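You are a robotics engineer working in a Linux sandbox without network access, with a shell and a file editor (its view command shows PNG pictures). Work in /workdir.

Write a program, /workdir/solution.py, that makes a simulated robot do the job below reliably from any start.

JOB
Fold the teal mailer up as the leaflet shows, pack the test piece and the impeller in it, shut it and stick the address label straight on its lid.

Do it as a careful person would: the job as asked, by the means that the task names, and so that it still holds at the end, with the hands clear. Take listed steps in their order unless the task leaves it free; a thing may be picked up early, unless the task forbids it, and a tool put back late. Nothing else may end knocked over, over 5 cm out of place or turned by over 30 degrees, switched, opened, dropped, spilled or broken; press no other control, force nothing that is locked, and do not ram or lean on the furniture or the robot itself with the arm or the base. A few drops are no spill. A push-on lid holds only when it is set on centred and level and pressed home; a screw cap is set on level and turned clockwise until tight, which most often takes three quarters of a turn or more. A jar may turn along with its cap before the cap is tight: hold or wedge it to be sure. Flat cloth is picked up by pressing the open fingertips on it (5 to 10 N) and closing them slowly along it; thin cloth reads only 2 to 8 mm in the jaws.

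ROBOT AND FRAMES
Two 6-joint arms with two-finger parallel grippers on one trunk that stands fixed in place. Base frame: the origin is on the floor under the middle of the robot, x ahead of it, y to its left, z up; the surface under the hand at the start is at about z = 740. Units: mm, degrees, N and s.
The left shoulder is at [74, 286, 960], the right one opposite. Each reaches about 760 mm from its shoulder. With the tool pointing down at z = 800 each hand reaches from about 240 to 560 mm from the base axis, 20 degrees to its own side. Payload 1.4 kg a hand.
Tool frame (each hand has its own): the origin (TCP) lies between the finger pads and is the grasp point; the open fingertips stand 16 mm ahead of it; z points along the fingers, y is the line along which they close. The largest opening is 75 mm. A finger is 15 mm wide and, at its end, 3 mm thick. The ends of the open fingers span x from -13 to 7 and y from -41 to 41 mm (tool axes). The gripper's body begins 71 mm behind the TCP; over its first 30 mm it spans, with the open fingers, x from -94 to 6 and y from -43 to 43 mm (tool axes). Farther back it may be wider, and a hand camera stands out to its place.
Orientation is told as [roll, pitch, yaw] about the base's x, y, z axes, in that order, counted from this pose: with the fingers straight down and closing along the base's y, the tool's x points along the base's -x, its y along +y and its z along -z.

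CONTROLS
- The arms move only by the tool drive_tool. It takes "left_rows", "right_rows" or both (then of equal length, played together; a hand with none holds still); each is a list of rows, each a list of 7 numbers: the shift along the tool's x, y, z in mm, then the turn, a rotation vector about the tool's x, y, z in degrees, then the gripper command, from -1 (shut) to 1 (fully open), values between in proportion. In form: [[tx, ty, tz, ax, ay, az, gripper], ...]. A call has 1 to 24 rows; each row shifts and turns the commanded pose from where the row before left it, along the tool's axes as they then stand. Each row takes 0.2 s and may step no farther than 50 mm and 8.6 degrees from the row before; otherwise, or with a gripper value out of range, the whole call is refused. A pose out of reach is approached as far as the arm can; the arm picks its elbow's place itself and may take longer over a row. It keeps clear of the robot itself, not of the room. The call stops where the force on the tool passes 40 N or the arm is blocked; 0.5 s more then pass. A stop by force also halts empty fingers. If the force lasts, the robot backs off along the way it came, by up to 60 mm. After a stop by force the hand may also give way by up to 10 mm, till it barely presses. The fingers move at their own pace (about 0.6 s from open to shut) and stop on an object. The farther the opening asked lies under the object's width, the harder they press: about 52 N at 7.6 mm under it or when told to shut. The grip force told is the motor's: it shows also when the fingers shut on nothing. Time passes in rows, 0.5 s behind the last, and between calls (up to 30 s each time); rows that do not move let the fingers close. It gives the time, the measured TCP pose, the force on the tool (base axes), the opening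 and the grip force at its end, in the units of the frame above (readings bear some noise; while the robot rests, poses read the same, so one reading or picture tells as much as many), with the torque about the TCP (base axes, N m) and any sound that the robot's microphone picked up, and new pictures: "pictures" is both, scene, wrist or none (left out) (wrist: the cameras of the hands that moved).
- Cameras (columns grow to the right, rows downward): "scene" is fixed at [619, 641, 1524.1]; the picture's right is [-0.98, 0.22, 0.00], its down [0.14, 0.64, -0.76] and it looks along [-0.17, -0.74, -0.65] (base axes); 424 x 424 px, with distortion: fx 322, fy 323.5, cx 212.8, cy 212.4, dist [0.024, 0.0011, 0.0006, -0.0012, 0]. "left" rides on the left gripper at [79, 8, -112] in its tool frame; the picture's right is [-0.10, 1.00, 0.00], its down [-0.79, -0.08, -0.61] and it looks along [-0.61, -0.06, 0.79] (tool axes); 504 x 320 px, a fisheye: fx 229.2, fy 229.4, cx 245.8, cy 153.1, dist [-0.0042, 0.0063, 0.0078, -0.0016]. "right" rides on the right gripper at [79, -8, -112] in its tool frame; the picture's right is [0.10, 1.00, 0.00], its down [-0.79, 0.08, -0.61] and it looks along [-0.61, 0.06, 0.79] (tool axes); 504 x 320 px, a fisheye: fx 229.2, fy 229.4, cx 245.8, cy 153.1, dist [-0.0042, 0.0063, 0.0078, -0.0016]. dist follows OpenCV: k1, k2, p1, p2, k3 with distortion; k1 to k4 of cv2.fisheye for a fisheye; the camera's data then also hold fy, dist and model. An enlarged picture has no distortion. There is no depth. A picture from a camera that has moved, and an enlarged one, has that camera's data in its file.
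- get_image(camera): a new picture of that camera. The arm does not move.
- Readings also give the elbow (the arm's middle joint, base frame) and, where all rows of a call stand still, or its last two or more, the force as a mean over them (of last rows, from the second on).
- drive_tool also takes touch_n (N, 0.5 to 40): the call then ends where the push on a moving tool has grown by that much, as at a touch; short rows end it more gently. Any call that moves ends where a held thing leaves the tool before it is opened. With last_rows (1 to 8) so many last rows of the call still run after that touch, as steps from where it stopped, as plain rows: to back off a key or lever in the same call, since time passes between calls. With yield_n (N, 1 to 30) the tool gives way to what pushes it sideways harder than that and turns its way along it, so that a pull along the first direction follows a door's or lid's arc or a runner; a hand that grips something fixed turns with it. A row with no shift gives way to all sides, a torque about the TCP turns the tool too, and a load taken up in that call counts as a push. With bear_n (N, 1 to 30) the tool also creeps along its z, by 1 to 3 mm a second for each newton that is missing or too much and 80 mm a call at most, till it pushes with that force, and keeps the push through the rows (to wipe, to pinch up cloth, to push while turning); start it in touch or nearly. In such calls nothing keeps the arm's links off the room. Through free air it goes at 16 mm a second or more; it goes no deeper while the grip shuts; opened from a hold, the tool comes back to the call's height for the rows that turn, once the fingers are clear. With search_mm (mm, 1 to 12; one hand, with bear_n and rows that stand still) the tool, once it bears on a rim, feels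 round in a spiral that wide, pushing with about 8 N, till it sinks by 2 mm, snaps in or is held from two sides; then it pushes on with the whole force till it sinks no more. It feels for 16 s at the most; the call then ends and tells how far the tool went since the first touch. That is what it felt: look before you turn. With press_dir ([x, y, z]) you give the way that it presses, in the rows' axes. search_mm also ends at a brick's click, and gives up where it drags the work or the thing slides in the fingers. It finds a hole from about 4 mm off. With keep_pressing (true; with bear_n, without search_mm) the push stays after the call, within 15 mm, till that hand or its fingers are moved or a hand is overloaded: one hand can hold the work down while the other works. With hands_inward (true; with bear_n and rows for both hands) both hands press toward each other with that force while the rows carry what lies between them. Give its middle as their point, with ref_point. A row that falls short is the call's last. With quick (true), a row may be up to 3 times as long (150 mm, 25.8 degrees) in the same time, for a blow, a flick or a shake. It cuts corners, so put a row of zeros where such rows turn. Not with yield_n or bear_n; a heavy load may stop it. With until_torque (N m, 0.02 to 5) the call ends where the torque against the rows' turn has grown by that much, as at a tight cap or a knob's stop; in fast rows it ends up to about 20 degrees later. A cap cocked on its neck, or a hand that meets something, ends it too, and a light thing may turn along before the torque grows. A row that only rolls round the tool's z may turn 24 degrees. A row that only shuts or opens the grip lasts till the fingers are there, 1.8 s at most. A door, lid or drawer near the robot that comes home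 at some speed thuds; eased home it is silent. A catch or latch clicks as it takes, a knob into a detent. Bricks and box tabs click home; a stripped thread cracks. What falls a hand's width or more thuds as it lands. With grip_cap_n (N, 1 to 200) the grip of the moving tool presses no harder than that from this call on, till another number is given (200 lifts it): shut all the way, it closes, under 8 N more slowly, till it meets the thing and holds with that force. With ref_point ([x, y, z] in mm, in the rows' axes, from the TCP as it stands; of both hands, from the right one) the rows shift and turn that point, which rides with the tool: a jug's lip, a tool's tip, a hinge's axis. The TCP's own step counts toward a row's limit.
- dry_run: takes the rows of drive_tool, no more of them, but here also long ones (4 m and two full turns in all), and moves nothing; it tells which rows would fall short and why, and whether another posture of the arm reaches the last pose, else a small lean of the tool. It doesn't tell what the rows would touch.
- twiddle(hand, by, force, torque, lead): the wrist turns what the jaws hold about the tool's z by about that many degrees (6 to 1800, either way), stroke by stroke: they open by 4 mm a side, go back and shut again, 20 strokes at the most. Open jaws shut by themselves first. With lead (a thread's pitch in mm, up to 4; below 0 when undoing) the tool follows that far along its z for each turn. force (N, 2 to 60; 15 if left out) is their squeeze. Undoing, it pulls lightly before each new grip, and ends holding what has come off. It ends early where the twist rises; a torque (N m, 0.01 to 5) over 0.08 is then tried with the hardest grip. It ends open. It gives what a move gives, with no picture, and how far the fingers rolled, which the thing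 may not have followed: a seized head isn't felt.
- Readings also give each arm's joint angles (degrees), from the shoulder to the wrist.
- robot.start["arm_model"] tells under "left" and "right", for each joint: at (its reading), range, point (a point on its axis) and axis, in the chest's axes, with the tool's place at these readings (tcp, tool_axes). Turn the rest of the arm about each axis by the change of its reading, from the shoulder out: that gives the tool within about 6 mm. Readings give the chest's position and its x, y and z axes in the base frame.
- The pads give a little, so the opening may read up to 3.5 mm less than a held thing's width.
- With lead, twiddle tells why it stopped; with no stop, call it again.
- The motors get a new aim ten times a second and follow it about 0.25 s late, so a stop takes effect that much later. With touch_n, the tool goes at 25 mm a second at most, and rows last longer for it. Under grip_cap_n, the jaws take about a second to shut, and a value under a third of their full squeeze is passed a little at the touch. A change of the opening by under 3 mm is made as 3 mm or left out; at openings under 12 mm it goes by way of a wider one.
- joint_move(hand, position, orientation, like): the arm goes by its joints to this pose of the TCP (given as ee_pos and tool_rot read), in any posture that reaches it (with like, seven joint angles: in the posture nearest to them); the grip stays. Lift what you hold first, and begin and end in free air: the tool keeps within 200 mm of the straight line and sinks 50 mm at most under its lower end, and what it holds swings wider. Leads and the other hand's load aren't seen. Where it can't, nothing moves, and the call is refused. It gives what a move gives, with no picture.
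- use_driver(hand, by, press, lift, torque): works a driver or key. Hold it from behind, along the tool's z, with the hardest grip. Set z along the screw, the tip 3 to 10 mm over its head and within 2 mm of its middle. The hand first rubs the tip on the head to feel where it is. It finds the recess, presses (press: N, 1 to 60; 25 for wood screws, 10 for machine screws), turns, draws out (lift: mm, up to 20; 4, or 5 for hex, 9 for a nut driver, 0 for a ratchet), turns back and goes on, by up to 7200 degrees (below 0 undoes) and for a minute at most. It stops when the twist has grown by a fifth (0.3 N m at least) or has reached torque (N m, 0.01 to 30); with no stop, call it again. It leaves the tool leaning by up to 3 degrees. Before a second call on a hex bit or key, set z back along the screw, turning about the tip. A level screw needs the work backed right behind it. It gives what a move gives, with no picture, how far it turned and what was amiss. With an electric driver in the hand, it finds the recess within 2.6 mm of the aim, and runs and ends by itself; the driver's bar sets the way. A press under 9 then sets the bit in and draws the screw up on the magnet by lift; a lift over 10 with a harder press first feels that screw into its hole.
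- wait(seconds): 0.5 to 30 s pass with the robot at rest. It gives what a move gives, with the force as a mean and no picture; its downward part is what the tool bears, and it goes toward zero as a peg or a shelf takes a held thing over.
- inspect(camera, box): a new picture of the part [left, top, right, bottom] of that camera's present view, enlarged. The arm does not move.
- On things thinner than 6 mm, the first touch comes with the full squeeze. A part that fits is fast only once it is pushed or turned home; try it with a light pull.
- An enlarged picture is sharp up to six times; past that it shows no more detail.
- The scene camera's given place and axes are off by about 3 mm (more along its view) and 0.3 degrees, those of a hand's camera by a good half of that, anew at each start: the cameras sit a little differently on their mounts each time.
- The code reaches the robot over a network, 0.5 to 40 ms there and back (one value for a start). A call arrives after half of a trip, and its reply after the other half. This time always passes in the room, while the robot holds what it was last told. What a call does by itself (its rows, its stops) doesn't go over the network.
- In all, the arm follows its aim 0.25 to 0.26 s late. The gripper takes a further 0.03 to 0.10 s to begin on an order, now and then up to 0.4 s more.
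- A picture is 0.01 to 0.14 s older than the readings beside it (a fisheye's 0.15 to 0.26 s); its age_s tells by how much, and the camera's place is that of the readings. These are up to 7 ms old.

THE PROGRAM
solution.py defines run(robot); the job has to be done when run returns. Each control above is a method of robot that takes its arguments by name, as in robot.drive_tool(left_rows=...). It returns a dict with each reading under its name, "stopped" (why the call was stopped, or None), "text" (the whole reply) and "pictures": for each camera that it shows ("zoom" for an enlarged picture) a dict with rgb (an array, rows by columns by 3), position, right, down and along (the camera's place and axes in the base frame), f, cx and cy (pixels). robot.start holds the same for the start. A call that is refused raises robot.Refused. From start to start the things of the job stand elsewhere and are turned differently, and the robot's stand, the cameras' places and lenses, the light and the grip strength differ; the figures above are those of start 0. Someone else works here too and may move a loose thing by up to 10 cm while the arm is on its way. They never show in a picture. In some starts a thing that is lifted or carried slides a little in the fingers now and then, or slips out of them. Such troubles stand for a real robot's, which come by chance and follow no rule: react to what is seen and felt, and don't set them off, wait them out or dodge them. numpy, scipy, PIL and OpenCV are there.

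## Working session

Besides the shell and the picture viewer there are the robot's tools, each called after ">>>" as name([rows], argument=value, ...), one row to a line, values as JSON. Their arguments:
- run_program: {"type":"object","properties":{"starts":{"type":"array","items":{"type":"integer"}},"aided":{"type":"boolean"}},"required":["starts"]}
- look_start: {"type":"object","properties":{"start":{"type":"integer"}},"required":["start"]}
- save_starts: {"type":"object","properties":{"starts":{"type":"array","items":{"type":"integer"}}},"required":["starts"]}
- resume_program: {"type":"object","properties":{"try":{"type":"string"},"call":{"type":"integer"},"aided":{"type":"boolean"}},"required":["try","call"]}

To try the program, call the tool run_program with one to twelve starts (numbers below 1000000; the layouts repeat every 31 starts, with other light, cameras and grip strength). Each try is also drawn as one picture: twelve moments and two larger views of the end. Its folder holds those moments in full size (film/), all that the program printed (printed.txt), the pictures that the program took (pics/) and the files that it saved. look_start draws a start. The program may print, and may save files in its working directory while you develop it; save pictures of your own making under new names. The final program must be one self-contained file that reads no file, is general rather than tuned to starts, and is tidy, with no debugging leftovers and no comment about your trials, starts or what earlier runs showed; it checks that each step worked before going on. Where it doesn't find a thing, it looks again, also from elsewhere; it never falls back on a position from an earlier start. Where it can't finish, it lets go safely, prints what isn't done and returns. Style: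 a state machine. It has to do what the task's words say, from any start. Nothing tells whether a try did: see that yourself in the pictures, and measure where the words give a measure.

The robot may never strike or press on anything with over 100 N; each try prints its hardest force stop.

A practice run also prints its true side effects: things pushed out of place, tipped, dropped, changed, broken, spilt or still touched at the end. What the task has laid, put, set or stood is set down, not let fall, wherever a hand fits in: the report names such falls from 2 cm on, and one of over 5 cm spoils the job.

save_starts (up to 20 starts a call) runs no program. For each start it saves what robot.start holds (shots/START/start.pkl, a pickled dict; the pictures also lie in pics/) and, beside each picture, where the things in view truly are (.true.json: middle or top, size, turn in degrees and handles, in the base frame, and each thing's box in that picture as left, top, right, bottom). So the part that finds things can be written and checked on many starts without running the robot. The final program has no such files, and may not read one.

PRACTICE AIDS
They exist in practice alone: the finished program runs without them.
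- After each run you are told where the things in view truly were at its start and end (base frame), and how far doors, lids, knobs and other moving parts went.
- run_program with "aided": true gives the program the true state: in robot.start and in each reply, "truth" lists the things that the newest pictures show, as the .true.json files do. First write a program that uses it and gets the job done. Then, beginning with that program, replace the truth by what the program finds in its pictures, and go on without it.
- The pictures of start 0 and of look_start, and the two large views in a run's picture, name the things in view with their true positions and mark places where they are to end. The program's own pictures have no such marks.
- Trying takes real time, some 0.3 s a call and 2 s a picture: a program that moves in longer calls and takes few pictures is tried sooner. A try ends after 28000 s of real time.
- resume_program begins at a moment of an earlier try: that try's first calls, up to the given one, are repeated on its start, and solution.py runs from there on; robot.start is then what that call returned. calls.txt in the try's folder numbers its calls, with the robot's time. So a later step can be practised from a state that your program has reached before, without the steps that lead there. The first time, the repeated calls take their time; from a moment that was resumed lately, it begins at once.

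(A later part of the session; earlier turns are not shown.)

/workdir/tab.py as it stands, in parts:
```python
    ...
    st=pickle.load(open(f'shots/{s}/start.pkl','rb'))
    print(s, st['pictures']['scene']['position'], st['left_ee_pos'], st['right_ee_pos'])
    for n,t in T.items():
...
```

```bash
cd /workdir; head -4 runs/006_start24/printed.txt; sed -n 21,36p runs/006_start24/printed.txt | cut -c1-400; ls runs/006_start24/pics; cat > rect.py <<'E'
import json,glob,numpy as np,cv2
from PIL import Image
a=np.radians(-44); R=np.array([[np.cos(a),-np.sin(a)],[np.sin(a),np.cos(a)]]); c=np.array([429.3,-151])
S=3
U,V=np.meshgrid(np.arange(-240,240,1/S),np.arange(300,-140,-1/S))
P=np.stack([c[0]+R[0,0]*U+R[0,1]*V,c[1]+R[1,0]*U+R[1,1]*V,U*0+743],-1)
acc=np.zeros(U.shape+(3,));w=np.zeros(U.shape)
for f in sorted(glob.glob('runs/006_start24/pics/*zoom.json')):
    p=json.load(open(f)); im=np.array(Image.open(f[:-5]+'.png').convert('RGB'))
    d=P-p['position']; z=d@p['along']
    u=(p['f']*(d@p['right'])/z+p['cx']).astype('f4'); v=(p['f']*(d@p['down'])/z+p['cy']).astype('f4')
    m=(u>1)&(u<422)&(v>1)&(v<422)
    acc+=cv2.remap(im,u,v,cv2.INTER_CUBIC)*m[...,None]; w+=m
im=(acc/np.maximum(w,1)[...,None]).astype('uint8')
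np.save('pics/rect.npy',im)
im=im.copy()
for x in range(-240,240,20):
    cv2.line(im,((x+240)*S,0),((x+240)*S,12),(255,0,0),1); cv2.putText(im,str(x),((x+240)*S-10,25),0,0.4,(255,0,0))
for y in range(-140,300,20):
    cv2.line(im,(0,(300-y)*S),(12,(300-y)*S),(255,0,0),1); cv2.putText(im,str(y),(14,(300-y)*S+4),0,0.4,(255,0,0))
Image.fromarray(im).save('pics/m1.png')
E
python3 rect.py
```

```text
start 0.0 [348.3, -254.1, 956.0] [0.6, -0.8, 0.0] [-0.3, -1.0, 0.7] 74.9 [7.7, 13.2, 0.0, 95.1, 70.8, 89.5, 7.7] None
zero 1.0 [348.4, -254.2, 956.0] [0.6, -0.8, 0.0] [-0.1, -0.3, 0.5] 74.9 [7.6, 13.2, 0.0, 95.1, 70.8, 89.5, 7.7] None
zero 1.9 [348.4, -254.2, 956.0] [0.6, -0.8, 0.0] [-0.4, -0.2, 0.1] 74.9 [7.6, 13.2, 0.0, 95.1, 70.8, 89.5, 7.7] None
zero 2.8 [348.4, -254.2, 956.0] [0.6, -0.8, 0.0] [0.4, -0.4, 0.1] 74.9 [7.6, 13.2, 0.0, 95.1, 70.8, 89.5, 7.7] None
right_finger_force: 0.0
right_joint angles: [7.6, 13.2, 0.0, 95.1, 70.8, 89.5, 7.7]
right_elbow: [139.9, -288.9, 1217.1]
right joints allow a turn about the tool's z of: [110.0, -130.0]
chest position: [0.1, 0.1, 960.0]
chest axes: [[1.0, 0.0, 0.0], [0.0, 1.0, 0.0], [0.0, 0.0, 1.0]]
dict_keys(['stopped', 'text', 'time_s', 'left_ee_pos', 'left_tool_rot', 'left_contact_force', 'left_mean force', 'left_wrist_torque', 'left_finger_gap', 'left_finger_force', 'left_joint angles', 'left_elbow', 'right_ee_pos', 'right_tool_rot', 'right_contact_force', 'right_mean force', 'right_wrist_torque', 'right_finger_gap', 'right_finger_force', 'right_joint angles', 'right_elbow', "right joints
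z30 3.6 [348.9, -254.4, 932.0] [0.7, -1.3, -0.1] [1.7, 0.3, 3.0] 74.9 [7.5, 13.5, 0.0, 100.2, 64.9, 89.5, 7.6] None
z30 4.3 [350.0, -254.2, 901.2] [0.7, -1.2, -0.1] [0.1, -0.3, 3.0] 74.9 [7.5, 15.4, 0.0, 105.0, 58.3, 89.5, 7.7] None
z-30 5.0 [345.9, -254.7, 918.9] [0.5, 0.4, -0.1] [-1.3, -0.6, -4.6] 74.9 [7.6, 15.0, 0.0, 101.6, 63.7, 89.5, 7.7] None
z-30 5.8 [347.3, -254.0, 950.0] [0.6, -0.1, 0.0] [-2.8, -0.4, -3.6] 74.9 [7.7, 13.8, 0.0, 95.9, 70.1, 89.5, 7.7] None
z2 6.5 [347.6, -253.9, 949.9] [0.6, -0.2, 0.0] [0.5, 0.1, -1.6] 74.9 [7.7, 13.8, 0.0, 95.9, 70.0, 89.5, 7.7] None
z2 7.2 [347.9, -253.7, 949.7] [0.6, -0.3, 0.0] [2.0, -0.2, -0.5] 74.9 [7.7, 13.8, 0.0, 95.9, 69.9, 89.5, 7.7] None
z2 7.9 [348.2, -254.1, 949.5] [0.6, -0.3, 0.0] [4.6, 0.4, 2.0] 74.9 [7.6, 13.8, 0.0, 96.0, 69.9, 89.5, 7.7] None
z2 8.7 [348.3, -253.6, 949.1] [0.6, -0.4, 0.0] [4.3, 0.2, 1.5] 74.9 [7.6, 13.8, 0.0, 96.1, 69.7, 89.5, 7.7] None
z-2 9.4 [348.0, -253.8, 949.2] [0.6, -0.3, 0.0] [2.5, -0.1, 1.1] 74.9 [7.6, 13.8, 0.0, 96.1, 69.8, 89.5, 7.7] None
000_left.json
000_left.png
000_right.json
000_right.png
000_scene.json
000_scene.png
031_scene.json
031_scene.png
032_zoom.json
032_zoom.png
033_zoom.json
033_zoom.png
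034_zoom.json
034_zoom.png
035_zoom.json
035_zoom.png
036_zoom.json
036_zoom.png
037_zoom.json
037_zoom.png
038_zoom.json
038_zoom.png
039_zoom.json
039_zoom.png
040_zoom.json
040_zoom.png
```

View /workdir/pics/m1.png

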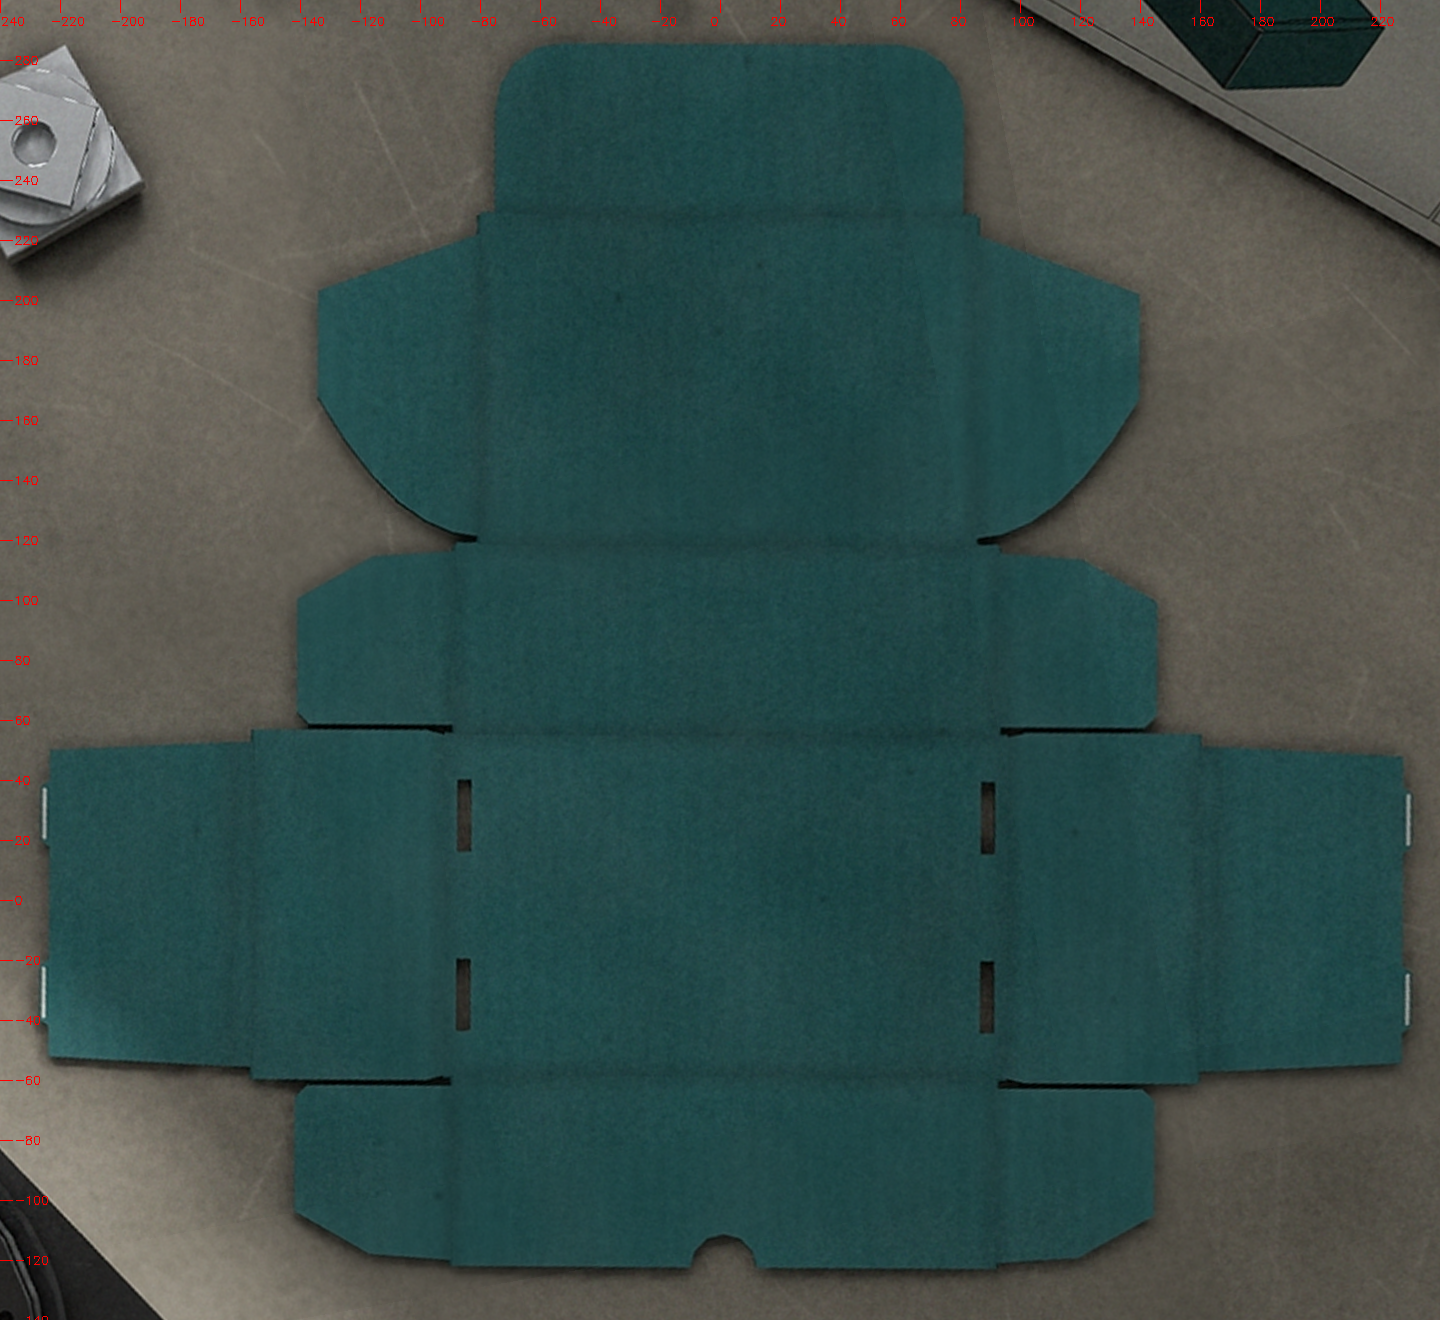

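```bash
cd /workdir; cat > src/kin.py <<'E'
import numpy as np
from scipy.spatial.transform import Rotation as Rot
DOWN=np.diag([-1.,1,-1])
EX,EY,EZ=np.eye(3)
def rv(v): return Rot.from_rotvec(np.radians(v)).as_matrix()
def vr(R): return np.degrees(Rot.from_matrix(R).as_rotvec())
def rpy(a): return Rot.from_euler('xyz',a,degrees=True).as_matrix()@DOWN
def torpy(R): return Rot.from_matrix(R@DOWN).as_euler('xyz',degrees=True)
def unit(v): v=np.asarray(v,float); return v/np.linalg.norm(v)
SIDE={'left':1,'right':-1}
LO=np.array([-148,-88,2,-88,2,-118.]); HI=np.array([173,118,175,88,178,118.])
Q0=np.array([0,0,90,0,90,0.])
def chain(h):
    s=SIDE[h]
    P=np.array([[60,300*s,919.1],[80,300*s,960],[80,300*s,1224],[325,300*s,1284],[399,300*s,1284],[434.3,300*s,1284]],float)
    A=np.array([[0,0,-s],[0,1,0],[0,1,0],[0,1,0],[0,0,s],[-s,0,0]],float)
    return P,A,np.array([565.3,300*s,1240]),np.array([[0,0,1],[0,1,0],[-1,0,0.]])
def rot(a,deg):
    t=np.radians(deg); K=np.array([[0,-a[2],a[1]],[a[2],0,-a[0]],[-a[1],a[0],0]])
    return np.eye(3)+np.sin(t)*K+(1-np.cos(t))*K@K
def fk(h,q,full=False):
    P,A,p,R=chain(h)
    for i in range(6):
        Ri=rot(A[i],q[i]-Q0[i])
        P[i+1:]=(P[i+1:]-P[i])@Ri.T+P[i];A[i+1:]=A[i+1:]@Ri.T;p=Ri@(p-P[i])+P[i];R=Ri@R
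    return (p,R,P,A) if full else (p,R)
def jac(h,q):
    p,R,P,A=fk(h,q,True)
    return np.vstack([np.cross(A,p-P).T,A.T])   # mm/rad, rad/rad
def ik(h,p,R):
    s=SIDE[h]
    W=p-44*R[:,0]*1-166.3*R[:,2]
    d=W[:2]-[60,300*s]; az=np.arctan2(d[1],d[0]); r=np.hypot(*d)-20; z=W[2]-960
    Rl=rot(EZ,-np.degrees(az))@R
    t=Rl[:,2]
    yaw=np.degrees(np.arcsin(np.clip(t[1],-1,1))); pitch=np.degrees(np.arctan2(-t[2],t[0]))
    if pitch<-90: pitch+=360
    R5=rot(EY,pitch)@rot(EZ,yaw)
    x=R5.T@Rl[:,0]
    roll=np.degrees(np.arctan2(x[1],-x[2]))
    r-=74*np.cos(np.radians(pitch)); z+=74*np.sin(np.radians(pitch))
    L1,L2=264,np.hypot(245,60); D=np.hypot(r,z)
    c=(D*D-L1*L1-L2*L2)/(2*L1*L2)
    if abs(c)>1: return None
    e=np.arccos(c)
    q2=np.degrees(np.arctan2(r,z)-np.arctan2(L2*np.sin(e),L1+L2*np.cos(e)))
    q3=np.degrees(e+np.arctan2(60,245))
    return np.array([-s*np.degrees(az),q2,q3,pitch-q2-(q3-90),90+s*yaw,-s*roll])
def margin(q): return -99 if q is None else float(np.min(np.minimum(q-LO,HI-q)))
E
python3 - <<'E'
import pickle,numpy as np,sys
sys.path.insert(0,'src')
from kin import *
np.set_printoptions(precision=2,suppress=True,linewidth=150)
for s in (0,3):
    st=pickle.load(open(f'shots/{s}/start.pkl','rb'))
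    for h in ('left','right'):
        q=np.delete(st[h+'_joint angles'],2)
        p,R=fk(h,q); print(p,torpy(R),st[h+'_ee_pos'],st[h+'_tool_rot'],ik(h,p,R)-q)
rng=np.random.default_rng(0)
bad=0
for i in range(300):
    h=('left','right')[i%2]; q=rng.uniform([-80,-10,20,-80,10,-110],[80,90,150,80,170,110]); q2=ik(h,*fk(h,q))
    if q2 is None or abs(q2-q).max()>1e-3: bad+=1
print(bad)
E
```

```text
[267.07  60.62 956.06] [-0.2  -0.36 -0.2 ] [267.0, 60.2, 955.9] [-0.2, -0.3, -0.2] [ 0.  0. -0.  0.  0.  0.]
[ 340.72 -197.21  956.25] [ 0.91 -0.24  0.2 ] [340.7, -197.8, 956.0] [0.8, -0.1, 0.2] [-0. -0. -0.  0.  0. -0.]
[253.52 471.48 976.91] [0.32 0.59 0.1 ] [253.7, 471.8, 976.8] [0.3, 0.5, 0.1] [-0. -0.  0.  0.  0. -0.]
[ 308.36 -127.3   956.28] [ 0.92 -0.39  0.2 ] [308.2, -127.6, 956.4] [0.9, -0.4, 0.2] [ 0. -0.  0.  0.  0. -0.]
8
```

```bash
cd /workdir; cat > src/mot0.py <<'E'
import json,pickle,time
from PIL import Image
np.set_printoptions(precision=1,suppress=True,linewidth=200)
def frame(z,x):
    z=unit(z); x=np.asarray(x,float); x=unit(x-z*(x@z)); return np.stack([x,np.cross(z,x),z],1)
class Bot:
    def __init__(s,robot):
        s.robot=robot; s.r=robot.start; s.log=[]; s.truth={}
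        s.cmd={h:s.meas(h) for h in SIDE}; s.grip={h:min(1,s.r[h+'_finger_gap']/37.5-1) for h in SIDE}
        s.note(robot.start)
    def note(s,r):
        for t in r.get('truth',[]) or []: s.truth[t['name'].replace('teal mailer ','')]=t
        if 'left_ee_pos' in r:
            s.r=r; s.log.append(({k:v for k,v in r.items() if k not in('pictures','text','truth')},dict(s.cmd)))
        return r
    def meas(s,h): return np.array(s.r[h+'_ee_pos']),rpy(s.r[h+'_tool_rot'])
    def force(s,h): return np.array(s.r[h+'_contact_force'])
    def jm(s,h,p,R):
        s.cmd[h]=(np.array(p,float),R)
        q=ik(h,np.array(p,float),R)
        return s.note(s.robot.joint_move(hand=h,position=[float(x) for x in p],orientation=[float(x) for x in torpy(R)],like=[float(x) for x in np.insert(q,2,0)]))
    def go(s,step=25,turn=8,kw={},**paths):
        n=max(len(v) for v in paths.values())
        seq={h:[] for h in paths}; cur={h:s.cmd[h]+(s.grip[h],) for h in paths}
        for i in range(n):
            tg={}
            for h,v in paths.items():
                w=v[min(i,len(v)-1)]
                tg[h]=(np.array(w[0],float),w[1],w[2] if len(w)>2 else cur[h][2])
            m=max(1,*[int(np.ceil(max(np.linalg.norm(tg[h][0]-cur[h][0])/step,np.linalg.norm(vr(cur[h][1].T@tg[h][1]))/turn))) for h in paths])
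            for h in paths:
                for k in range(1,m+1):
                    seq[h].append((cur[h][0]+(tg[h][0]-cur[h][0])*k/m,cur[h][1]@rv(vr(cur[h][1].T@tg[h][1])*k/m),tg[h][2]))
            cur=tg
        N=len(seq[h])
        for a in range(0,N,24):
            args={}
            for h in paths:
                rows=[];p,R=s.cmd[h]
                for p2,R2,g in seq[h][a:a+24]:
                    rows.append([float(x) for x in [*(R.T@(p2-p)),*vr(R.T@R2),g]]);p,R=p2,R2
                args[h+'_rows']=rows; s.cmd[h]=(p,R); s.grip[h]=g
            r=s.note(s.robot.drive_tool(**args,**kw))
            if r['stopped']: print('STOP',r['stopped']); break
        return r
    def show(s,h,tag=''):
        p,R=s.meas(h); print(tag,h[0],'t',s.r['time_s'],'p',p,'err',p-s.cmd[h][0],vr(R@s.cmd[h][1].T),'F',s.force(h),'gap',s.r[h+'_finger_gap'])
    def zoom(s,pt,half=35,cam=None):
        p=s.robot.start['pictures'].get('scene') or SCENE
        c=np.array(pt)-p['position']; u=p['f']*c@p['right']/(c@p['along'])+p['cx']; v=p['f']*c@p['down']/(c@p['along'])+p['cy']
        u=np.clip(u,half,424-half);v=np.clip(v,half,424-half)
        return s.note(s.robot.inspect(camera='scene',box=[int(u-half),int(v-half),int(u+half),int(v+half)]))['pictures']['zoom']
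    def save(s): pickle.dump(s.log,open('log.pkl','wb'))
E
cat > src/e1.py <<'E'
def run(robot):
    b=Bot(robot); cam=robot.start['pictures']['scene']; C=cam['position']
    rng=np.random.default_rng(0)
    h='left'
    p0=np.array([430,250,980.])
    v=unit(C-p0); side=unit(np.cross(v,EZ)); up=np.cross(side,v)
    print(v,side,up)
    views=[(frame(-up,side),1),(frame(-up,side),-1),(frame(-up,-v),-1),(frame(-up,-v),1),(frame(-up,v),-1),(frame(-up,-side),-1),(frame(-side,up),-1),(frame(side,up),-1),(frame(-side,v),-1),(frame(side,v),-1),(frame(side,v),1),(frame(-side,v),1),(frame(side,-v),-1),(frame(side,-v),1)]
    out=[]
    for R,g in views:
        q=ik(h,p0,R); print(q,margin(q))
        if margin(q)<2: continue
        try: b.jm(h,p0,R)
        except robot.Refused as e: print(e); continue
        b.go(left=[(p0,R,g)]*4)
        p,R=b.meas(h)
        out.append((b.zoom(p-R[:,2]*45-R[:,0]*25,55),p,R,g))
    pickle.dump(out,open('views.pkl','wb'))
    b.jm('left',[330,350,950],DOWN)
    b.jm('right',[400,-100,900],DOWN)
    for i in range(60):
        p=np.array([400,-100,900])+rng.uniform(-40,40,3); R=rv(rng.uniform(-12,12,3))@DOWN
        b.go(right=[(p,R)],step=15,turn=4)
    b.save()
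E
cat > mk.sh <<'E'
#!/bin/bash
cd /workdir; for f in "$@"; do cat src/$f.py; echo; done > solution.py; python3 -m py_compile solution.py
E
chmod +x mk.sh; ./mk.sh kin mot0 e1
```

```text
(no output)
```

>>> run_program(starts=[23])

```text
start 23: the program ran to its end; ended at 103 s after 68 calls; force stops 0; side effects: none; picture: runs/007_start23/film.png
truly, at the start (base frame, mm): teal mailer middle [425.0, -64.0, 741.0], turned -169.0 degrees; test piece middle [559.0, 199.0, 749.0], turned -43.0 degrees; teal mailer inside top [426.0, -68.0, 743.0], turned -169.0 degrees; impeller middle [382.0, 186.0, 749.0], turned 21.0 degrees; address label middle [389.0, -424.0, 815.0], turned -84.0 degrees; teal mailer right back ear middle [329.0, -172.0, 741.0], turned to 0.0 degrees (shut 90.0, open 0.0); teal mailer right lid wing middle [356.0, -256.0, 741.0], turned to 0.0 degrees (shut 90.0, open 0.0); teal mailer back wall middle [442.0, -151.0, 741.0], turned to -0.0 degrees (shut 90.0, open 0.0); teal mailer right outer wall middle [302.0, -89.0, 741.0], turned to -0.0 degrees (shut 90.0, open 0.0); teal mailer lid middle [460.0, -235.0, 741.0], turned to -0.0 degrees (shut 90.0, open 0.0); teal mailer right wall top middle [268.0, -96.0, 741.0], turned to 0.0 degrees (shut 90.0, open 0.0); teal mailer right inner wall middle [235.0, -103.0, 741.0], turned to 0.0 degrees (shut 90.0, open 0.0); teal mailer tuck flap middle [476.0, -316.0, 741.0], turned to -0.0 degrees (shut 90.0, open 0.0); teal mailer right front ear middle [295.0, -2.0, 741.0], turned to -0.0 degrees (shut 90.0, open 0.0); label feeder middle [427.0, -420.0, 777.0], turned -84.0 degrees; teal mailer left lid wing middle [563.0, -215.0, 741.0], turned to 0.0 degrees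 (shut 90.0, open 0.0)
truly, at the end (base frame, mm): teal mailer middle [425.0, -64.0, 741.0], turned -169.0 degrees; test piece middle [559.0, 199.0, 749.0], turned -43.0 degrees; teal mailer inside top [426.0, -68.0, 743.0], turned -169.0 degrees; impeller middle [382.0, 186.0, 749.0], turned 21.0 degrees; address label middle [389.0, -424.0, 815.0], turned -84.0 degrees; teal mailer right outer wall middle [302.0, -89.0, 741.0], turned to -0.0 degrees (shut 90.0, open 0.0); teal mailer right wall top middle [268.0, -96.0, 741.0], turned to 0.0 degrees (shut 90.0, open 0.0); teal mailer right back ear middle [329.0, -172.0, 741.0], turned to 0.0 degrees (shut 90.0, open 0.0); teal mailer right front ear middle [295.0, -2.0, 741.0], turned to -0.0 degrees (shut 90.0, open 0.0); teal mailer right inner wall middle [235.0, -103.0, 741.0], turned to 0.0 degrees (shut 90.0, open 0.0); teal mailer back wall middle [442.0, -151.0, 741.0], turned to -0.0 degrees (shut 90.0, open 0.0); teal mailer front wall middle [407.0, 22.0, 741.0], turned to 0.0 degrees (shut 90.0, open 0.0); teal mailer right lid wing middle [356.0, -256.0, 741.0], turned to 0.0 degrees (shut 90.0, open 0.0); teal mailer lid middle [460.0, -235.0, 741.0], turned to -0.0 degrees (shut 90.0, open 0.0); teal mailer left outer wall middle [547.0, -39.0, 741.0], turned to -0.0 degrees (shut 90.0, open 0.0); teal mailer left back ear middle [555.0, -126.0, 741.0], turned to 0.0 degrees (shut 90.0, open 0.0)
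truly, parts that move: teal mailer right back ear turns from 90 (shut) to 0 (open) degrees: 0 at the start, 0 to 0 on the way, 0 at the end; teal mailer right lid wing turns from 90 (shut) to 0 (open) degrees: 0 at the start, 0 to 0 on the way, 0 at the end; teal mailer back wall turns from 90 (shut) to 0 (open) degrees: -0 at the start, -0 to -0 on the way, -0 at the end; teal mailer right outer wall turns from 90 (shut) to 0 (open) degrees: -0 at the start, -0 to -0 on the way, -0 at the end; teal mailer lid turns from 90 (shut) to 0 (open) degrees: -0 at the start, -0 to -0 on the way, -0 at the end; teal mailer right wall top turns from 90 (shut) to 0 (open) degrees: 0 at the start, 0 to 0 on the way, 0 at the end; teal mailer right inner wall turns from 90 (shut) to 0 (open) degrees: 0 at the start, 0 to 0 on the way, 0 at the end; teal mailer tuck flap turns from 90 (shut) to 0 (open) degrees: -0 at the start, -0 to -0 on the way, -0 at the end
[-0.3  0.6  0.8] [ 0.9  0.4 -0. ] [ 0.3 -0.7  0.6]
[  25.6   50.4   50.3  121.7  119.1 -118. ] -33.73008467567931
[  25.6   50.4   50.3  121.7  119.1 -118. ] -33.73008467567931
[ 18.7  56.2  31.1 131.9 123.6 145.9] -43.93782698570382
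[ 18.7  56.2  31.1 131.9 123.6 145.9] -43.93782698570382
None -99
None -99
None -99
[ 23.5  23.2 164.7 -98.  138.4 130.1] -12.134015594291384
None -99
[  32.2   28.2  153.1  -91.3  147.1 -139.9] -21.865984405708616
[  32.2   28.2  153.1  -91.3  147.1 -139.9] -21.865984405708616
None -99
[ 24.4  -1.2 161.5 -70.2 139.3  40.1] 13.508228294263205
[ 24.4  -1.2 161.5 -70.2 139.3  40.1] 13.508228294263205
```

```bash
cd /workdir; cat > id.py <<'E'
import pickle,numpy as np,sys
sys.path.insert(0,'src')
from kin import *
np.set_printoptions(precision=2,suppress=True,linewidth=150)
L=pickle.load(open('runs/007_start23/log.pkl','rb'))[-60:]
h='right';E=[];T=[];D=[];prev=None
for r,c in L:
    q=ik(h,np.array(r[h+'_ee_pos']),rpy(r[h+'_tool_rot'])); qc=ik(h,*c[h])
    J=jac(h,q); J[:3]/=1000
    tau=J.T@np.r_[r[h+'_contact_force'],r[h+'_wrist_torque']]
    if prev is not None: E.append(qc-q);T.append(tau);D.append(q-prev)
    prev=q
E=np.array(E);T=np.array(T);D=np.array(D)
for j in range(6):
    k=np.polyfit(np.radians(E[:,j]),T[:,j],1); m=abs(D[:,j])>1.5
    f=np.polyfit(np.sign(D[m,j]),E[m,j],1)
    print(j,'K',k,'res',np.std(np.polyval(k,np.radians(E[:,j]))-T[:,j]).round(3),'fric deg',f,'res',np.std(np.polyval(f,np.sign(D[m,j]))-E[m,j]).round(2),'tau',np.polyfit(np.sign(D[m,j]),T[m,j],1))
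print(np.c_[D,E][:12])
E
python3 id.py
python3 - <<'E'
import pickle,numpy as np,sys
sys.path.insert(0,'/workdir/src')
from kin import *
np.set_printoptions(precision=1,suppress=True,linewidth=150)
C=np.array([270.5,594.7,1430.5]); rng=np.random.default_rng(0)
best={}
for i in range(40000):
    q=rng.uniform([-60,-10,40,-75,20,-110],[60,70,150,80,160,110]); p,R=fk('left',q)
    if not(880<p[2]<1250 and 250<p[0]<600 and -100<p[1]<450): continue
    v=unit(C-p)
    if v@[-0.0,0.7,0.7]<0.93: continue
    for n,a in dict(px=R[:,0],mx=-R[:,0],py=R[:,1],my=-R[:,1],pz=R[:,2]).items():
        sc=a@v-np.linalg.norm(C-p)*1e-4
        if sc>best.get(n,(-9,))[0]: best[n]=(sc,q,p,a@v)
for n,v in best.items(): print(n,v[1].round().tolist(),v[2],v[3])
E
```

```text
px [40.0, 7.0, 122.0, 78.0, 139.0, -43.0] [291.  293.8 985. ] 0.9971435084119126
mx [9.0, -4.0, 85.0, 76.0, 149.0, 94.0] [ 389.9  369.3 1142.5] 0.9997752543074403
py [21.0, -6.0, 70.0, 68.0, 149.0, -1.0] [ 368.3  334.1 1244.3] 0.9915215170233054
my [59.0, 30.0, 126.0, 76.0, 154.0, -103.0] [319.2 191.  914.4] 0.9757380687745719
pz [39.0, 53.0, 130.0, 74.0, 153.0, -17.0] [260.2 337.5 882.3] 0.32859873489011854Traceback (most recent call last):
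  File "/workdir/id.py", line 11, in <module>
    if prev is not None: E.append(qc-q);T.append(tau);D.append(q-prev)
                                  ~~^~
TypeError: unsupported operand type(s) for -: 'NoneType' and 'float'
```

```bash
cd /workdir; sed -i 's/    J=jac(h,q); J/    if qc is None or q is None or margin(qc)<3: prev=None; continue\n    J=jac(h,q); J/' id.py; python3 id.py
cat > src/e1.py <<'E'
def run(robot):
    b=Bot(robot); h='left'; out=[]
    for q in ([40.0, 7.0, 122.0, 78.0, 139.0, -43.0],[21.0, -6.0, 70.0, 68.0, 149.0, -1.0],[9.0, -4.0, 85.0, 76.0, 149.0, 94.0],[20,0,100,30,120,0],[0,0,70,-30,60,0]):
        p0,R0=fk(h,q)
        try: b.jm(h,p0,R0)
        except robot.Refused as e: print(e); continue
        for g in (1,-1):
            b.go(left=[(p0,R0,g)]*5)
            p,R=b.meas(h)
            z=b.zoom(p-R[:,2]*40-R[:,0]*25,55 if p[2]>1100 else 40)
            w=robot.get_image(camera='left')['pictures']['left']
            out.append((z,p,R,g,w))
    pickle.dump(out,open('views.pkl','wb'))
E
./mk.sh kin mot0 e1
```

```text
0 K [-0.28 -0.08] res 0.484 fric deg [ 0.03 -2.25] res 1.47 tau [-0.09 -0.12]
1 K [ 3.88 -0.04] res 0.823 fric deg [1.46 5.42] res 2.54 tau [0.61 0.46]
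2 K [-2.24 -0.15] res 2.344 fric deg [  0.93 -11.02] res 5.31 tau [-2.1   0.67]
3 K [ 1.36 -0.08] res 1.803 fric deg [ 0.18 10.3 ] res 3.56 tau [1.34 0.18]
4 K [-2.19  0.17] res 0.129 fric deg [0.85 3.33] res 1.2 tau [-0.04  0.04]
5 K [-0.92 -0.13] res 0.167 fric deg [ 0.36 -7.4 ] res 2.43 tau [-0.01 -0.  ]
[[ -4.44  -9.46   9.58  -8.04 -19.26  15.19  -0.25  -1.07   0.37  -0.65  -0.54   0.48]
 [ -9.44  -8.83  -0.95   0.45 -17.11  -8.48  -0.21   4.    -9.91   9.63   4.55  -5.6 ]
 [  2.04   0.69   9.46 -13.36   6.41   9.94  -0.56   3.66  -5.45   6.68   5.45  -5.55]
 [  2.26   6.54  -5.13   0.97   1.75 -12.86  -1.08   2.69  -5.26   6.82   4.83  -6.94]
 [ 10.17  16.34 -32.76  28.56   5.85   2.84  -0.22   2.76  -2.89   5.03   5.27  -4.46]
 [ -3.17   0.22  -1.65  -0.98  -5.11  -4.82  -0.51   2.42  -4.24   4.92   4.21  -5.14]
 [ -7.8   -0.41  -1.87  -0.03  -0.64  -2.47  -0.15   4.36 -10.29   8.62   4.37  -5.09]
 [  3.42 -19.89  31.9  -26.36  -3.4    6.23  -0.64   1.5   -4.57   6.57   2.7   -6.46]
 [ -0.25  15.66 -17.41   3.68   5.54 -16.8   -0.39   3.69  -5.5    6.79   4.86  -5.88]
 [  2.68  -2.65   2.61  14.43   4.71  23.73  -0.27   1.4   -3.68   5.76   5.8   -4.29]
 [ -3.39  19.11 -14.87   4.13   0.   -11.45  -3.3    8.16 -16.38  13.28   4.4   -8.67]
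 [  0.11 -11.    16.17  -5.51   5.32   1.96  -5.2    2.64  -8.93  10.58   2.61 -10.6 ]]
```

>>> run_program(starts=[23])

```text
start 23: the program ran to its end; ended at 22 s after 29 calls; force stops 0; side effects: none; picture: runs/008_start23/film.png
truly, at the start (base frame, mm): teal mailer middle [425.0, -64.0, 741.0], turned -169.0 degrees; test piece middle [559.0, 199.0, 749.0], turned -43.0 degrees; teal mailer inside top [426.0, -68.0, 743.0], turned -169.0 degrees; impeller middle [382.0, 186.0, 749.0], turned 21.0 degrees; address label middle [389.0, -424.0, 815.0], turned -84.0 degrees; teal mailer right back ear middle [329.0, -172.0, 741.0], turned to 0.0 degrees (shut 90.0, open 0.0); teal mailer right lid wing middle [356.0, -256.0, 741.0], turned to 0.0 degrees (shut 90.0, open 0.0); teal mailer back wall middle [442.0, -151.0, 741.0], turned to -0.0 degrees (shut 90.0, open 0.0); teal mailer right outer wall middle [302.0, -89.0, 741.0], turned to -0.0 degrees (shut 90.0, open 0.0); teal mailer lid middle [460.0, -235.0, 741.0], turned to -0.0 degrees (shut 90.0, open 0.0); teal mailer right wall top middle [268.0, -96.0, 741.0], turned to 0.0 degrees (shut 90.0, open 0.0); teal mailer right inner wall middle [235.0, -103.0, 741.0], turned to 0.0 degrees (shut 90.0, open 0.0); teal mailer tuck flap middle [476.0, -316.0, 741.0], turned to -0.0 degrees (shut 90.0, open 0.0); teal mailer right front ear middle [295.0, -2.0, 741.0], turned to -0.0 degrees (shut 90.0, open 0.0); label feeder middle [427.0, -420.0, 777.0], turned -84.0 degrees; teal mailer left lid wing middle [563.0, -215.0, 741.0], turned to 0.0 degrees (shut 90.0, open 0.0)
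truly, at the end (base frame, mm): teal mailer middle [425.0, -64.0, 741.0], turned -169.0 degrees; test piece middle [559.0, 199.0, 749.0], turned -43.0 degrees; teal mailer inside top [426.0, -68.0, 743.0], turned -169.0 degrees; impeller middle [382.0, 186.0, 749.0], turned 21.0 degrees; address label middle [389.0, -424.0, 815.0], turned -84.0 degrees; teal mailer right back ear middle [329.0, -172.0, 741.0], turned to 0.0 degrees (shut 90.0, open 0.0); teal mailer right lid wing middle [356.0, -256.0, 741.0], turned to 0.0 degrees (shut 90.0, open 0.0); teal mailer back wall middle [442.0, -151.0, 741.0], turned to -0.0 degrees (shut 90.0, open 0.0); teal mailer right outer wall middle [302.0, -89.0, 741.0], turned to -0.0 degrees (shut 90.0, open 0.0); teal mailer lid middle [460.0, -235.0, 741.0], turned to -0.0 degrees (shut 90.0, open 0.0); teal mailer right wall top middle [268.0, -96.0, 741.0], turned to 0.0 degrees (shut 90.0, open 0.0); teal mailer right inner wall middle [235.0, -103.0, 741.0], turned to 0.0 degrees (shut 90.0, open 0.0); teal mailer tuck flap middle [476.0, -316.0, 741.0], turned to -0.0 degrees (shut 90.0, open 0.0); label feeder middle [427.0, -420.0, 777.0], turned -84.0 degrees; teal mailer right front ear middle [295.0, -2.0, 741.0], turned to -0.0 degrees (shut 90.0, open 0.0); teal mailer left lid wing middle [563.0, -215.0, 741.0], turned to 0.0 degrees (shut 90.0, open 0.0)
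truly, parts that move: teal mailer right back ear turns from 90 (shut) to 0 (open) degrees: 0 at the start, 0 to 0 on the way, 0 at the end; teal mailer right lid wing turns from 90 (shut) to 0 (open) degrees: 0 at the start, 0 to 0 on the way, 0 at the end; teal mailer back wall turns from 90 (shut) to 0 (open) degrees: -0 at the start, -0 to -0 on the way, -0 at the end; teal mailer right outer wall turns from 90 (shut) to 0 (open) degrees: -0 at the start, -0 to -0 on the way, -0 at the end; teal mailer lid turns from 90 (shut) to 0 (open) degrees: -0 at the start, -0 to -0 on the way, -0 at the end; teal mailer right wall top turns from 90 (shut) to 0 (open) degrees: 0 at the start, 0 to 0 on the way, 0 at the end; teal mailer right inner wall turns from 90 (shut) to 0 (open) degrees: 0 at the start, 0 to 0 on the way, 0 at the end; teal mailer tuck flap turns from 90 (shut) to 0 (open) degrees: -0 at the start, -0 to -0 on the way, -0 at the end
it found no way there; nothing moved
```

```bash
cd /workdir; python3 - <<'E'
import pickle,numpy as np,sys,cv2
sys.path.insert(0,'/workdir/src')
from kin import *
from PIL import Image
V=pickle.load(open('runs/008_start23/views.pkl','rb'))
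im=Image.new('RGB',(636*3,636*2+320))
for i,(z,p,R,g,w) in enumerate(V[:6]):
    a=np.clip((z['rgb']/255)**0.55*255*1.2,0,255).astype('uint8'); a=cv2.resize(a,(636,636),interpolation=cv2.INTER_CUBIC)
    def pr(t):
        d=p+R@np.array(t,float)-z['position']; return tuple(int(round(x)) for x in (np.array([z['f']*d@z['right']/(d@z['along'])+z['cx'],z['f']*d@z['down']/(d@z['along'])+z['cy']])+.5)*1.5-.5)
    for e,c in (([20,0,0],(255,0,0)),([0,20,0],(0,255,0)),([0,0,16],(0,0,255)),([0,0,-71],(0,255,255))): cv2.line(a,pr([0,0,0]),pr(e),c,1)
    im.paste(Image.fromarray(a),(636*(i//2),636*(i%2)))
for i in range(3): im.paste(Image.fromarray(V[i][4]['rgb']),(504*i,1272))
im.save('pics/m1.png')
E
```

```text
(no output)
```

View /workdir/pics/m1.png

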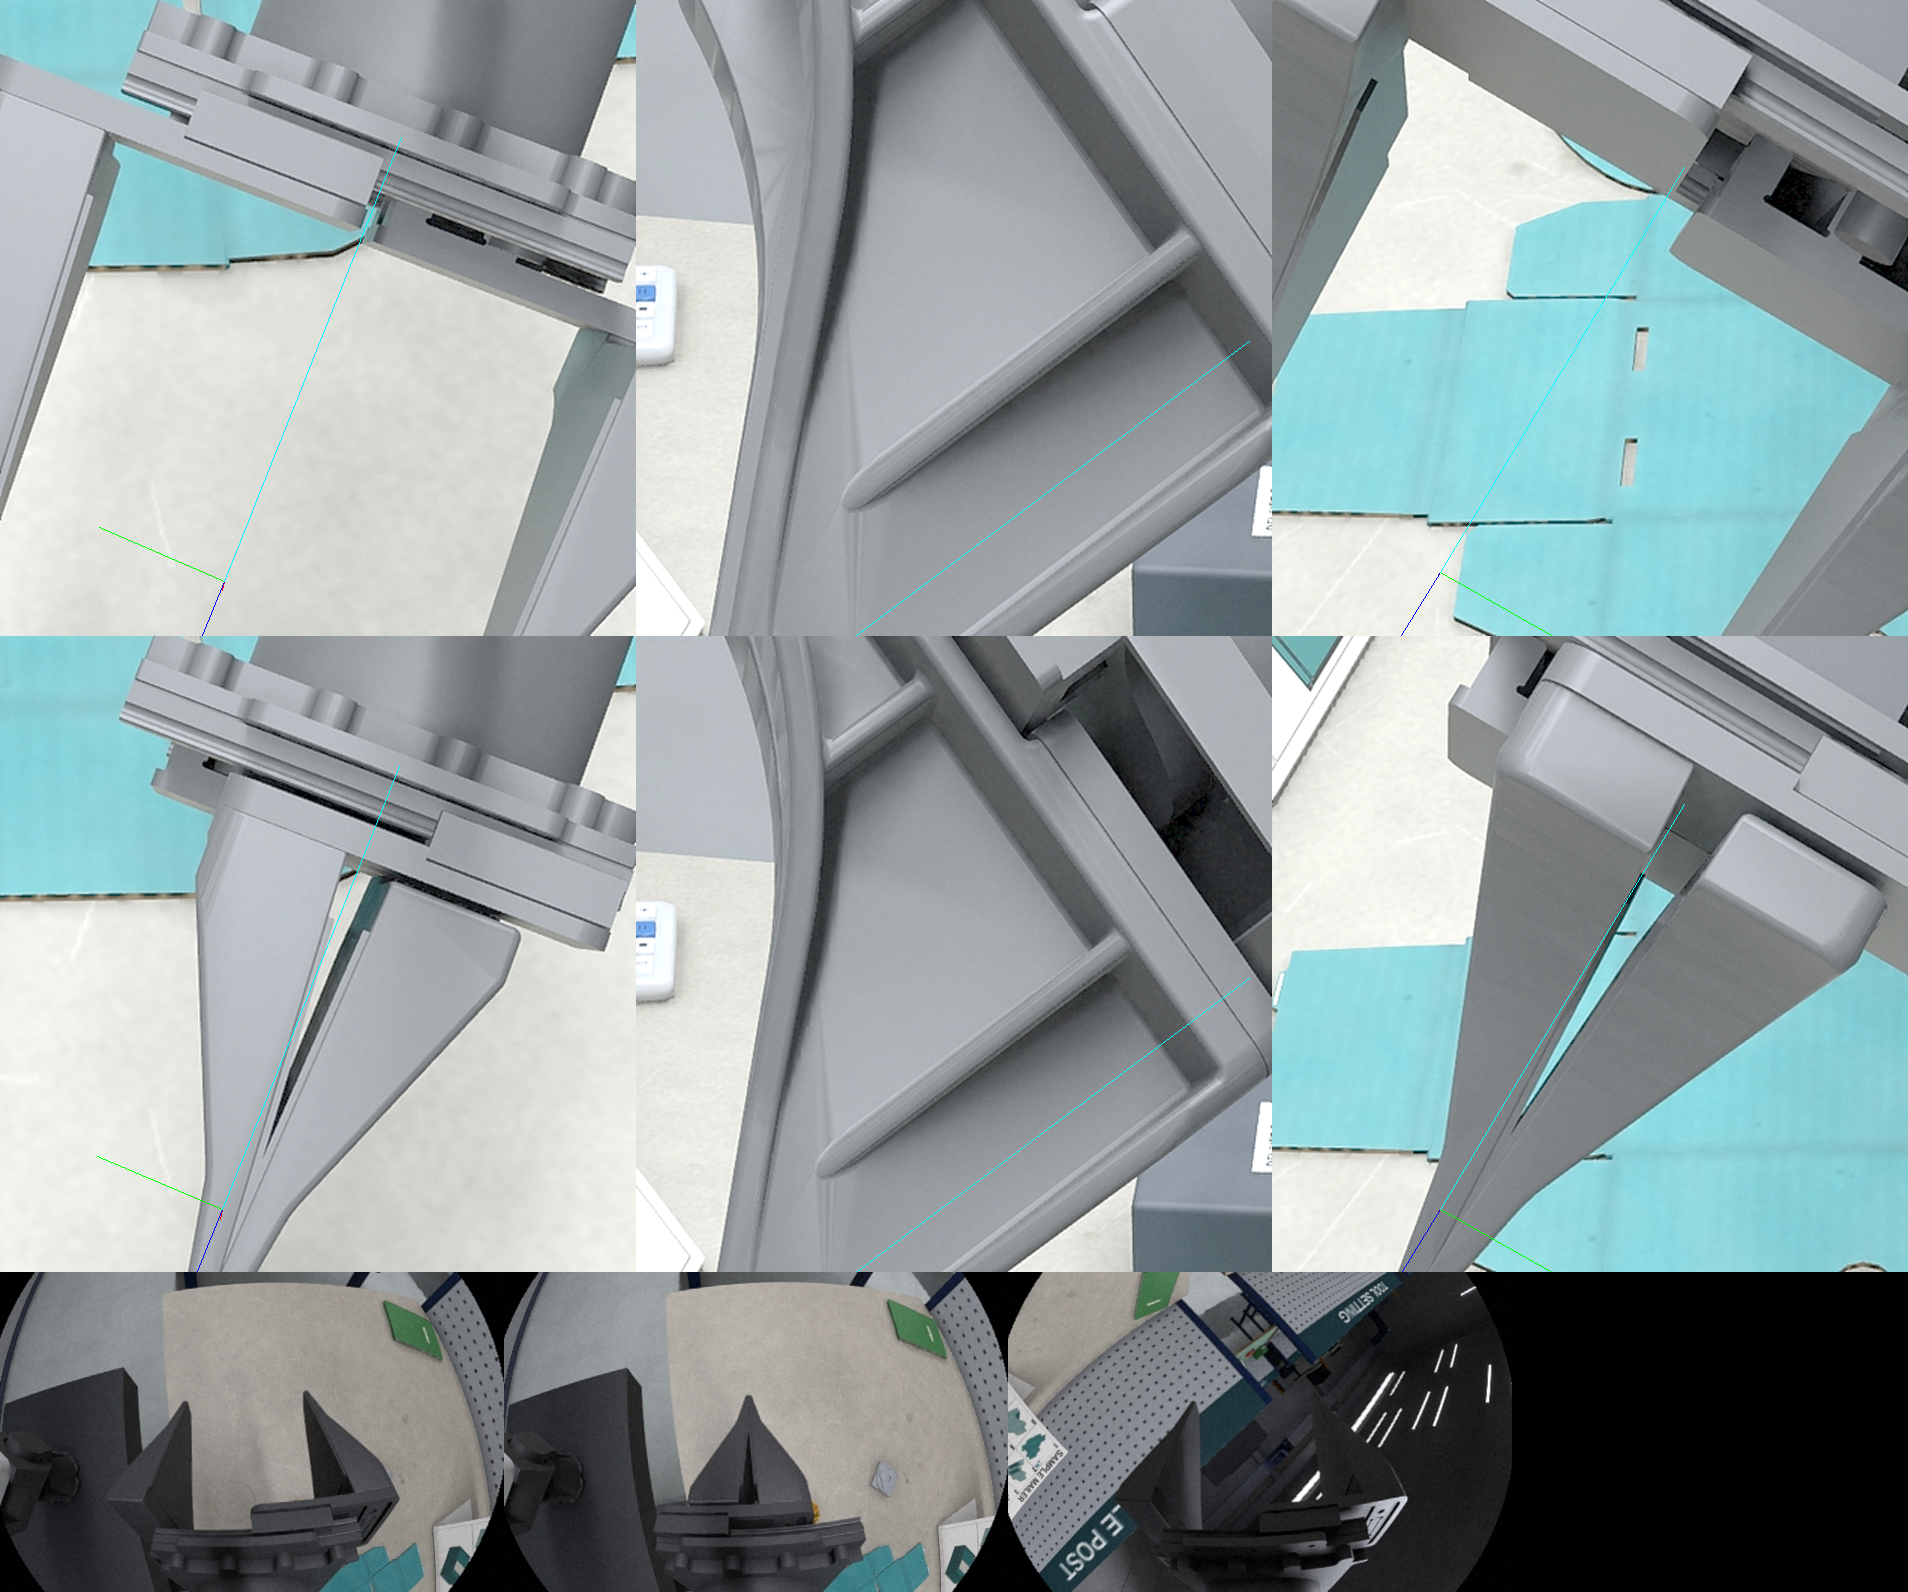

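```bash
cd /workdir; cat > src/e1.py <<'E'
def run(robot):
    b=Bot(robot); h='left'; out=[]
    for q,half in (([40.0, 7.0, 122.0, 78.0, 139.0, -43.0],75),([21.0, -6.0, 70.0, 68.0, 149.0, -1.0],150)):
        p0,R0=fk(h,q)
        try: b.jm(h,p0,R0)
        except robot.Refused as e: print(e); continue
        for g in (1,-1):
            b.go(left=[(p0,R0,g)]*5)
            p,R=b.meas(h)
            z=b.zoom(p-R[:,2]*55-R[:,0]*15,half)
            z2=b.zoom(p,half//3)
            out.append((z,p,R,g,z2))
    pickle.dump(out,open('views.pkl','wb'))
    b.jm('left',[330,350,950],DOWN)
    rng=np.random.default_rng(0)
    q0=ik('right',np.array([350,-130,850.]),DOWN)
    b.jm('right',*fk('right',q0))
    for i in range(80):
        p,R=fk('right',q0+rng.uniform(-6,6,6))
        b.go(right=[(p,R)],step=15,turn=4)
    b.save()
E
./mk.sh kin mot0 e1
```

```text
(no output)
```

>>> run_program(starts=[23])

```text
start 23: the program ran to its end; ended at 126 s after 96 calls; force stops 0; side effects: none; picture: runs/009_start23/film.png
truly, at the start (base frame, mm): teal mailer middle [425.0, -64.0, 741.0], turned -169.0 degrees; test piece middle [559.0, 199.0, 749.0], turned -43.0 degrees; teal mailer inside top [426.0, -68.0, 743.0], turned -169.0 degrees; impeller middle [382.0, 186.0, 749.0], turned 21.0 degrees; address label middle [389.0, -424.0, 815.0], turned -84.0 degrees; teal mailer right back ear middle [329.0, -172.0, 741.0], turned to 0.0 degrees (shut 90.0, open 0.0); teal mailer right lid wing middle [356.0, -256.0, 741.0], turned to 0.0 degrees (shut 90.0, open 0.0); teal mailer back wall middle [442.0, -151.0, 741.0], turned to -0.0 degrees (shut 90.0, open 0.0); teal mailer right outer wall middle [302.0, -89.0, 741.0], turned to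 -0.0 degrees (shut 90.0, open 0.0); teal mailer lid middle [460.0, -235.0, 741.0], turned to -0.0 degrees (shut 90.0, open 0.0); teal mailer right wall top middle [268.0, -96.0, 741.0], turned to 0.0 degrees (shut 90.0, open 0.0); teal mailer right inner wall middle [235.0, -103.0, 741.0], turned to 0.0 degrees (shut 90.0, open 0.0); teal mailer tuck flap middle [476.0, -316.0, 741.0], turned to -0.0 degrees (shut 90.0, open 0.0); teal mailer right front ear middle [295.0, -2.0, 741.0], turned to -0.0 degrees (shut 90.0, open 0.0); label feeder middle [427.0, -420.0, 777.0], turned -84.0 degrees; teal mailer left lid wing middle [563.0, -215.0, 741.0], turned to 0.0 degrees (shut 90.0, open 0.0)
truly, at the end (base frame, mm): teal mailer middle [425.0, -64.0, 741.0], turned -169.0 degrees; test piece middle [559.0, 199.0, 749.0], turned -43.0 degrees; teal mailer inside top [426.0, -68.0, 743.0], turned -169.0 degrees; impeller middle [382.0, 186.0, 749.0], turned 21.0 degrees; address label middle [389.0, -424.0, 815.0], turned -84.0 degrees; teal mailer right back ear middle [329.0, -172.0, 741.0], turned to 0.0 degrees (shut 90.0, open 0.0); teal mailer right outer wall middle [302.0, -89.0, 741.0], turned to -0.0 degrees (shut 90.0, open 0.0); teal mailer right lid wing middle [356.0, -256.0, 741.0], turned to 0.0 degrees (shut 90.0, open 0.0); teal mailer right wall top middle [268.0, -96.0, 741.0], turned to 0.0 degrees (shut 90.0, open 0.0); teal mailer back wall middle [442.0, -151.0, 741.0], turned to -0.0 degrees (shut 90.0, open 0.0); teal mailer right inner wall middle [235.0, -103.0, 741.0], turned to 0.0 degrees (shut 90.0, open 0.0); teal mailer lid middle [460.0, -235.0, 741.0], turned to -0.0 degrees (shut 90.0, open 0.0); teal mailer right front ear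 middle [295.0, -2.0, 741.0], turned to -0.0 degrees (shut 90.0, open 0.0); teal mailer front wall middle [407.0, 22.0, 741.0], turned to 0.0 degrees (shut 90.0, open 0.0); teal mailer tuck flap middle [476.0, -316.0, 741.0], turned to -0.0 degrees (shut 90.0, open 0.0); teal mailer left back ear middle [555.0, -126.0, 741.0], turned to 0.0 degrees (shut 90.0, open 0.0)
truly, parts that move: teal mailer right back ear turns from 90 (shut) to 0 (open) degrees: 0 at the start, 0 to 0 on the way, 0 at the end; teal mailer right lid wing turns from 90 (shut) to 0 (open) degrees: 0 at the start, 0 to 0 on the way, 0 at the end; teal mailer back wall turns from 90 (shut) to 0 (open) degrees: -0 at the start, -0 to -0 on the way, -0 at the end; teal mailer right outer wall turns from 90 (shut) to 0 (open) degrees: -0 at the start, -0 to -0 on the way, -0 at the end; teal mailer lid turns from 90 (shut) to 0 (open) degrees: -0 at the start, -0 to -0 on the way, -0 at the end; teal mailer right wall top turns from 90 (shut) to 0 (open) degrees: 0 at the start, 0 to 0 on the way, 0 at the end; teal mailer right inner wall turns from 90 (shut) to 0 (open) degrees: 0 at the start, 0 to 0 on the way, 0 at the end; teal mailer tuck flap turns from 90 (shut) to 0 (open) degrees: -0 at the start, -0 to -0 on the way, -0 at the end
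```

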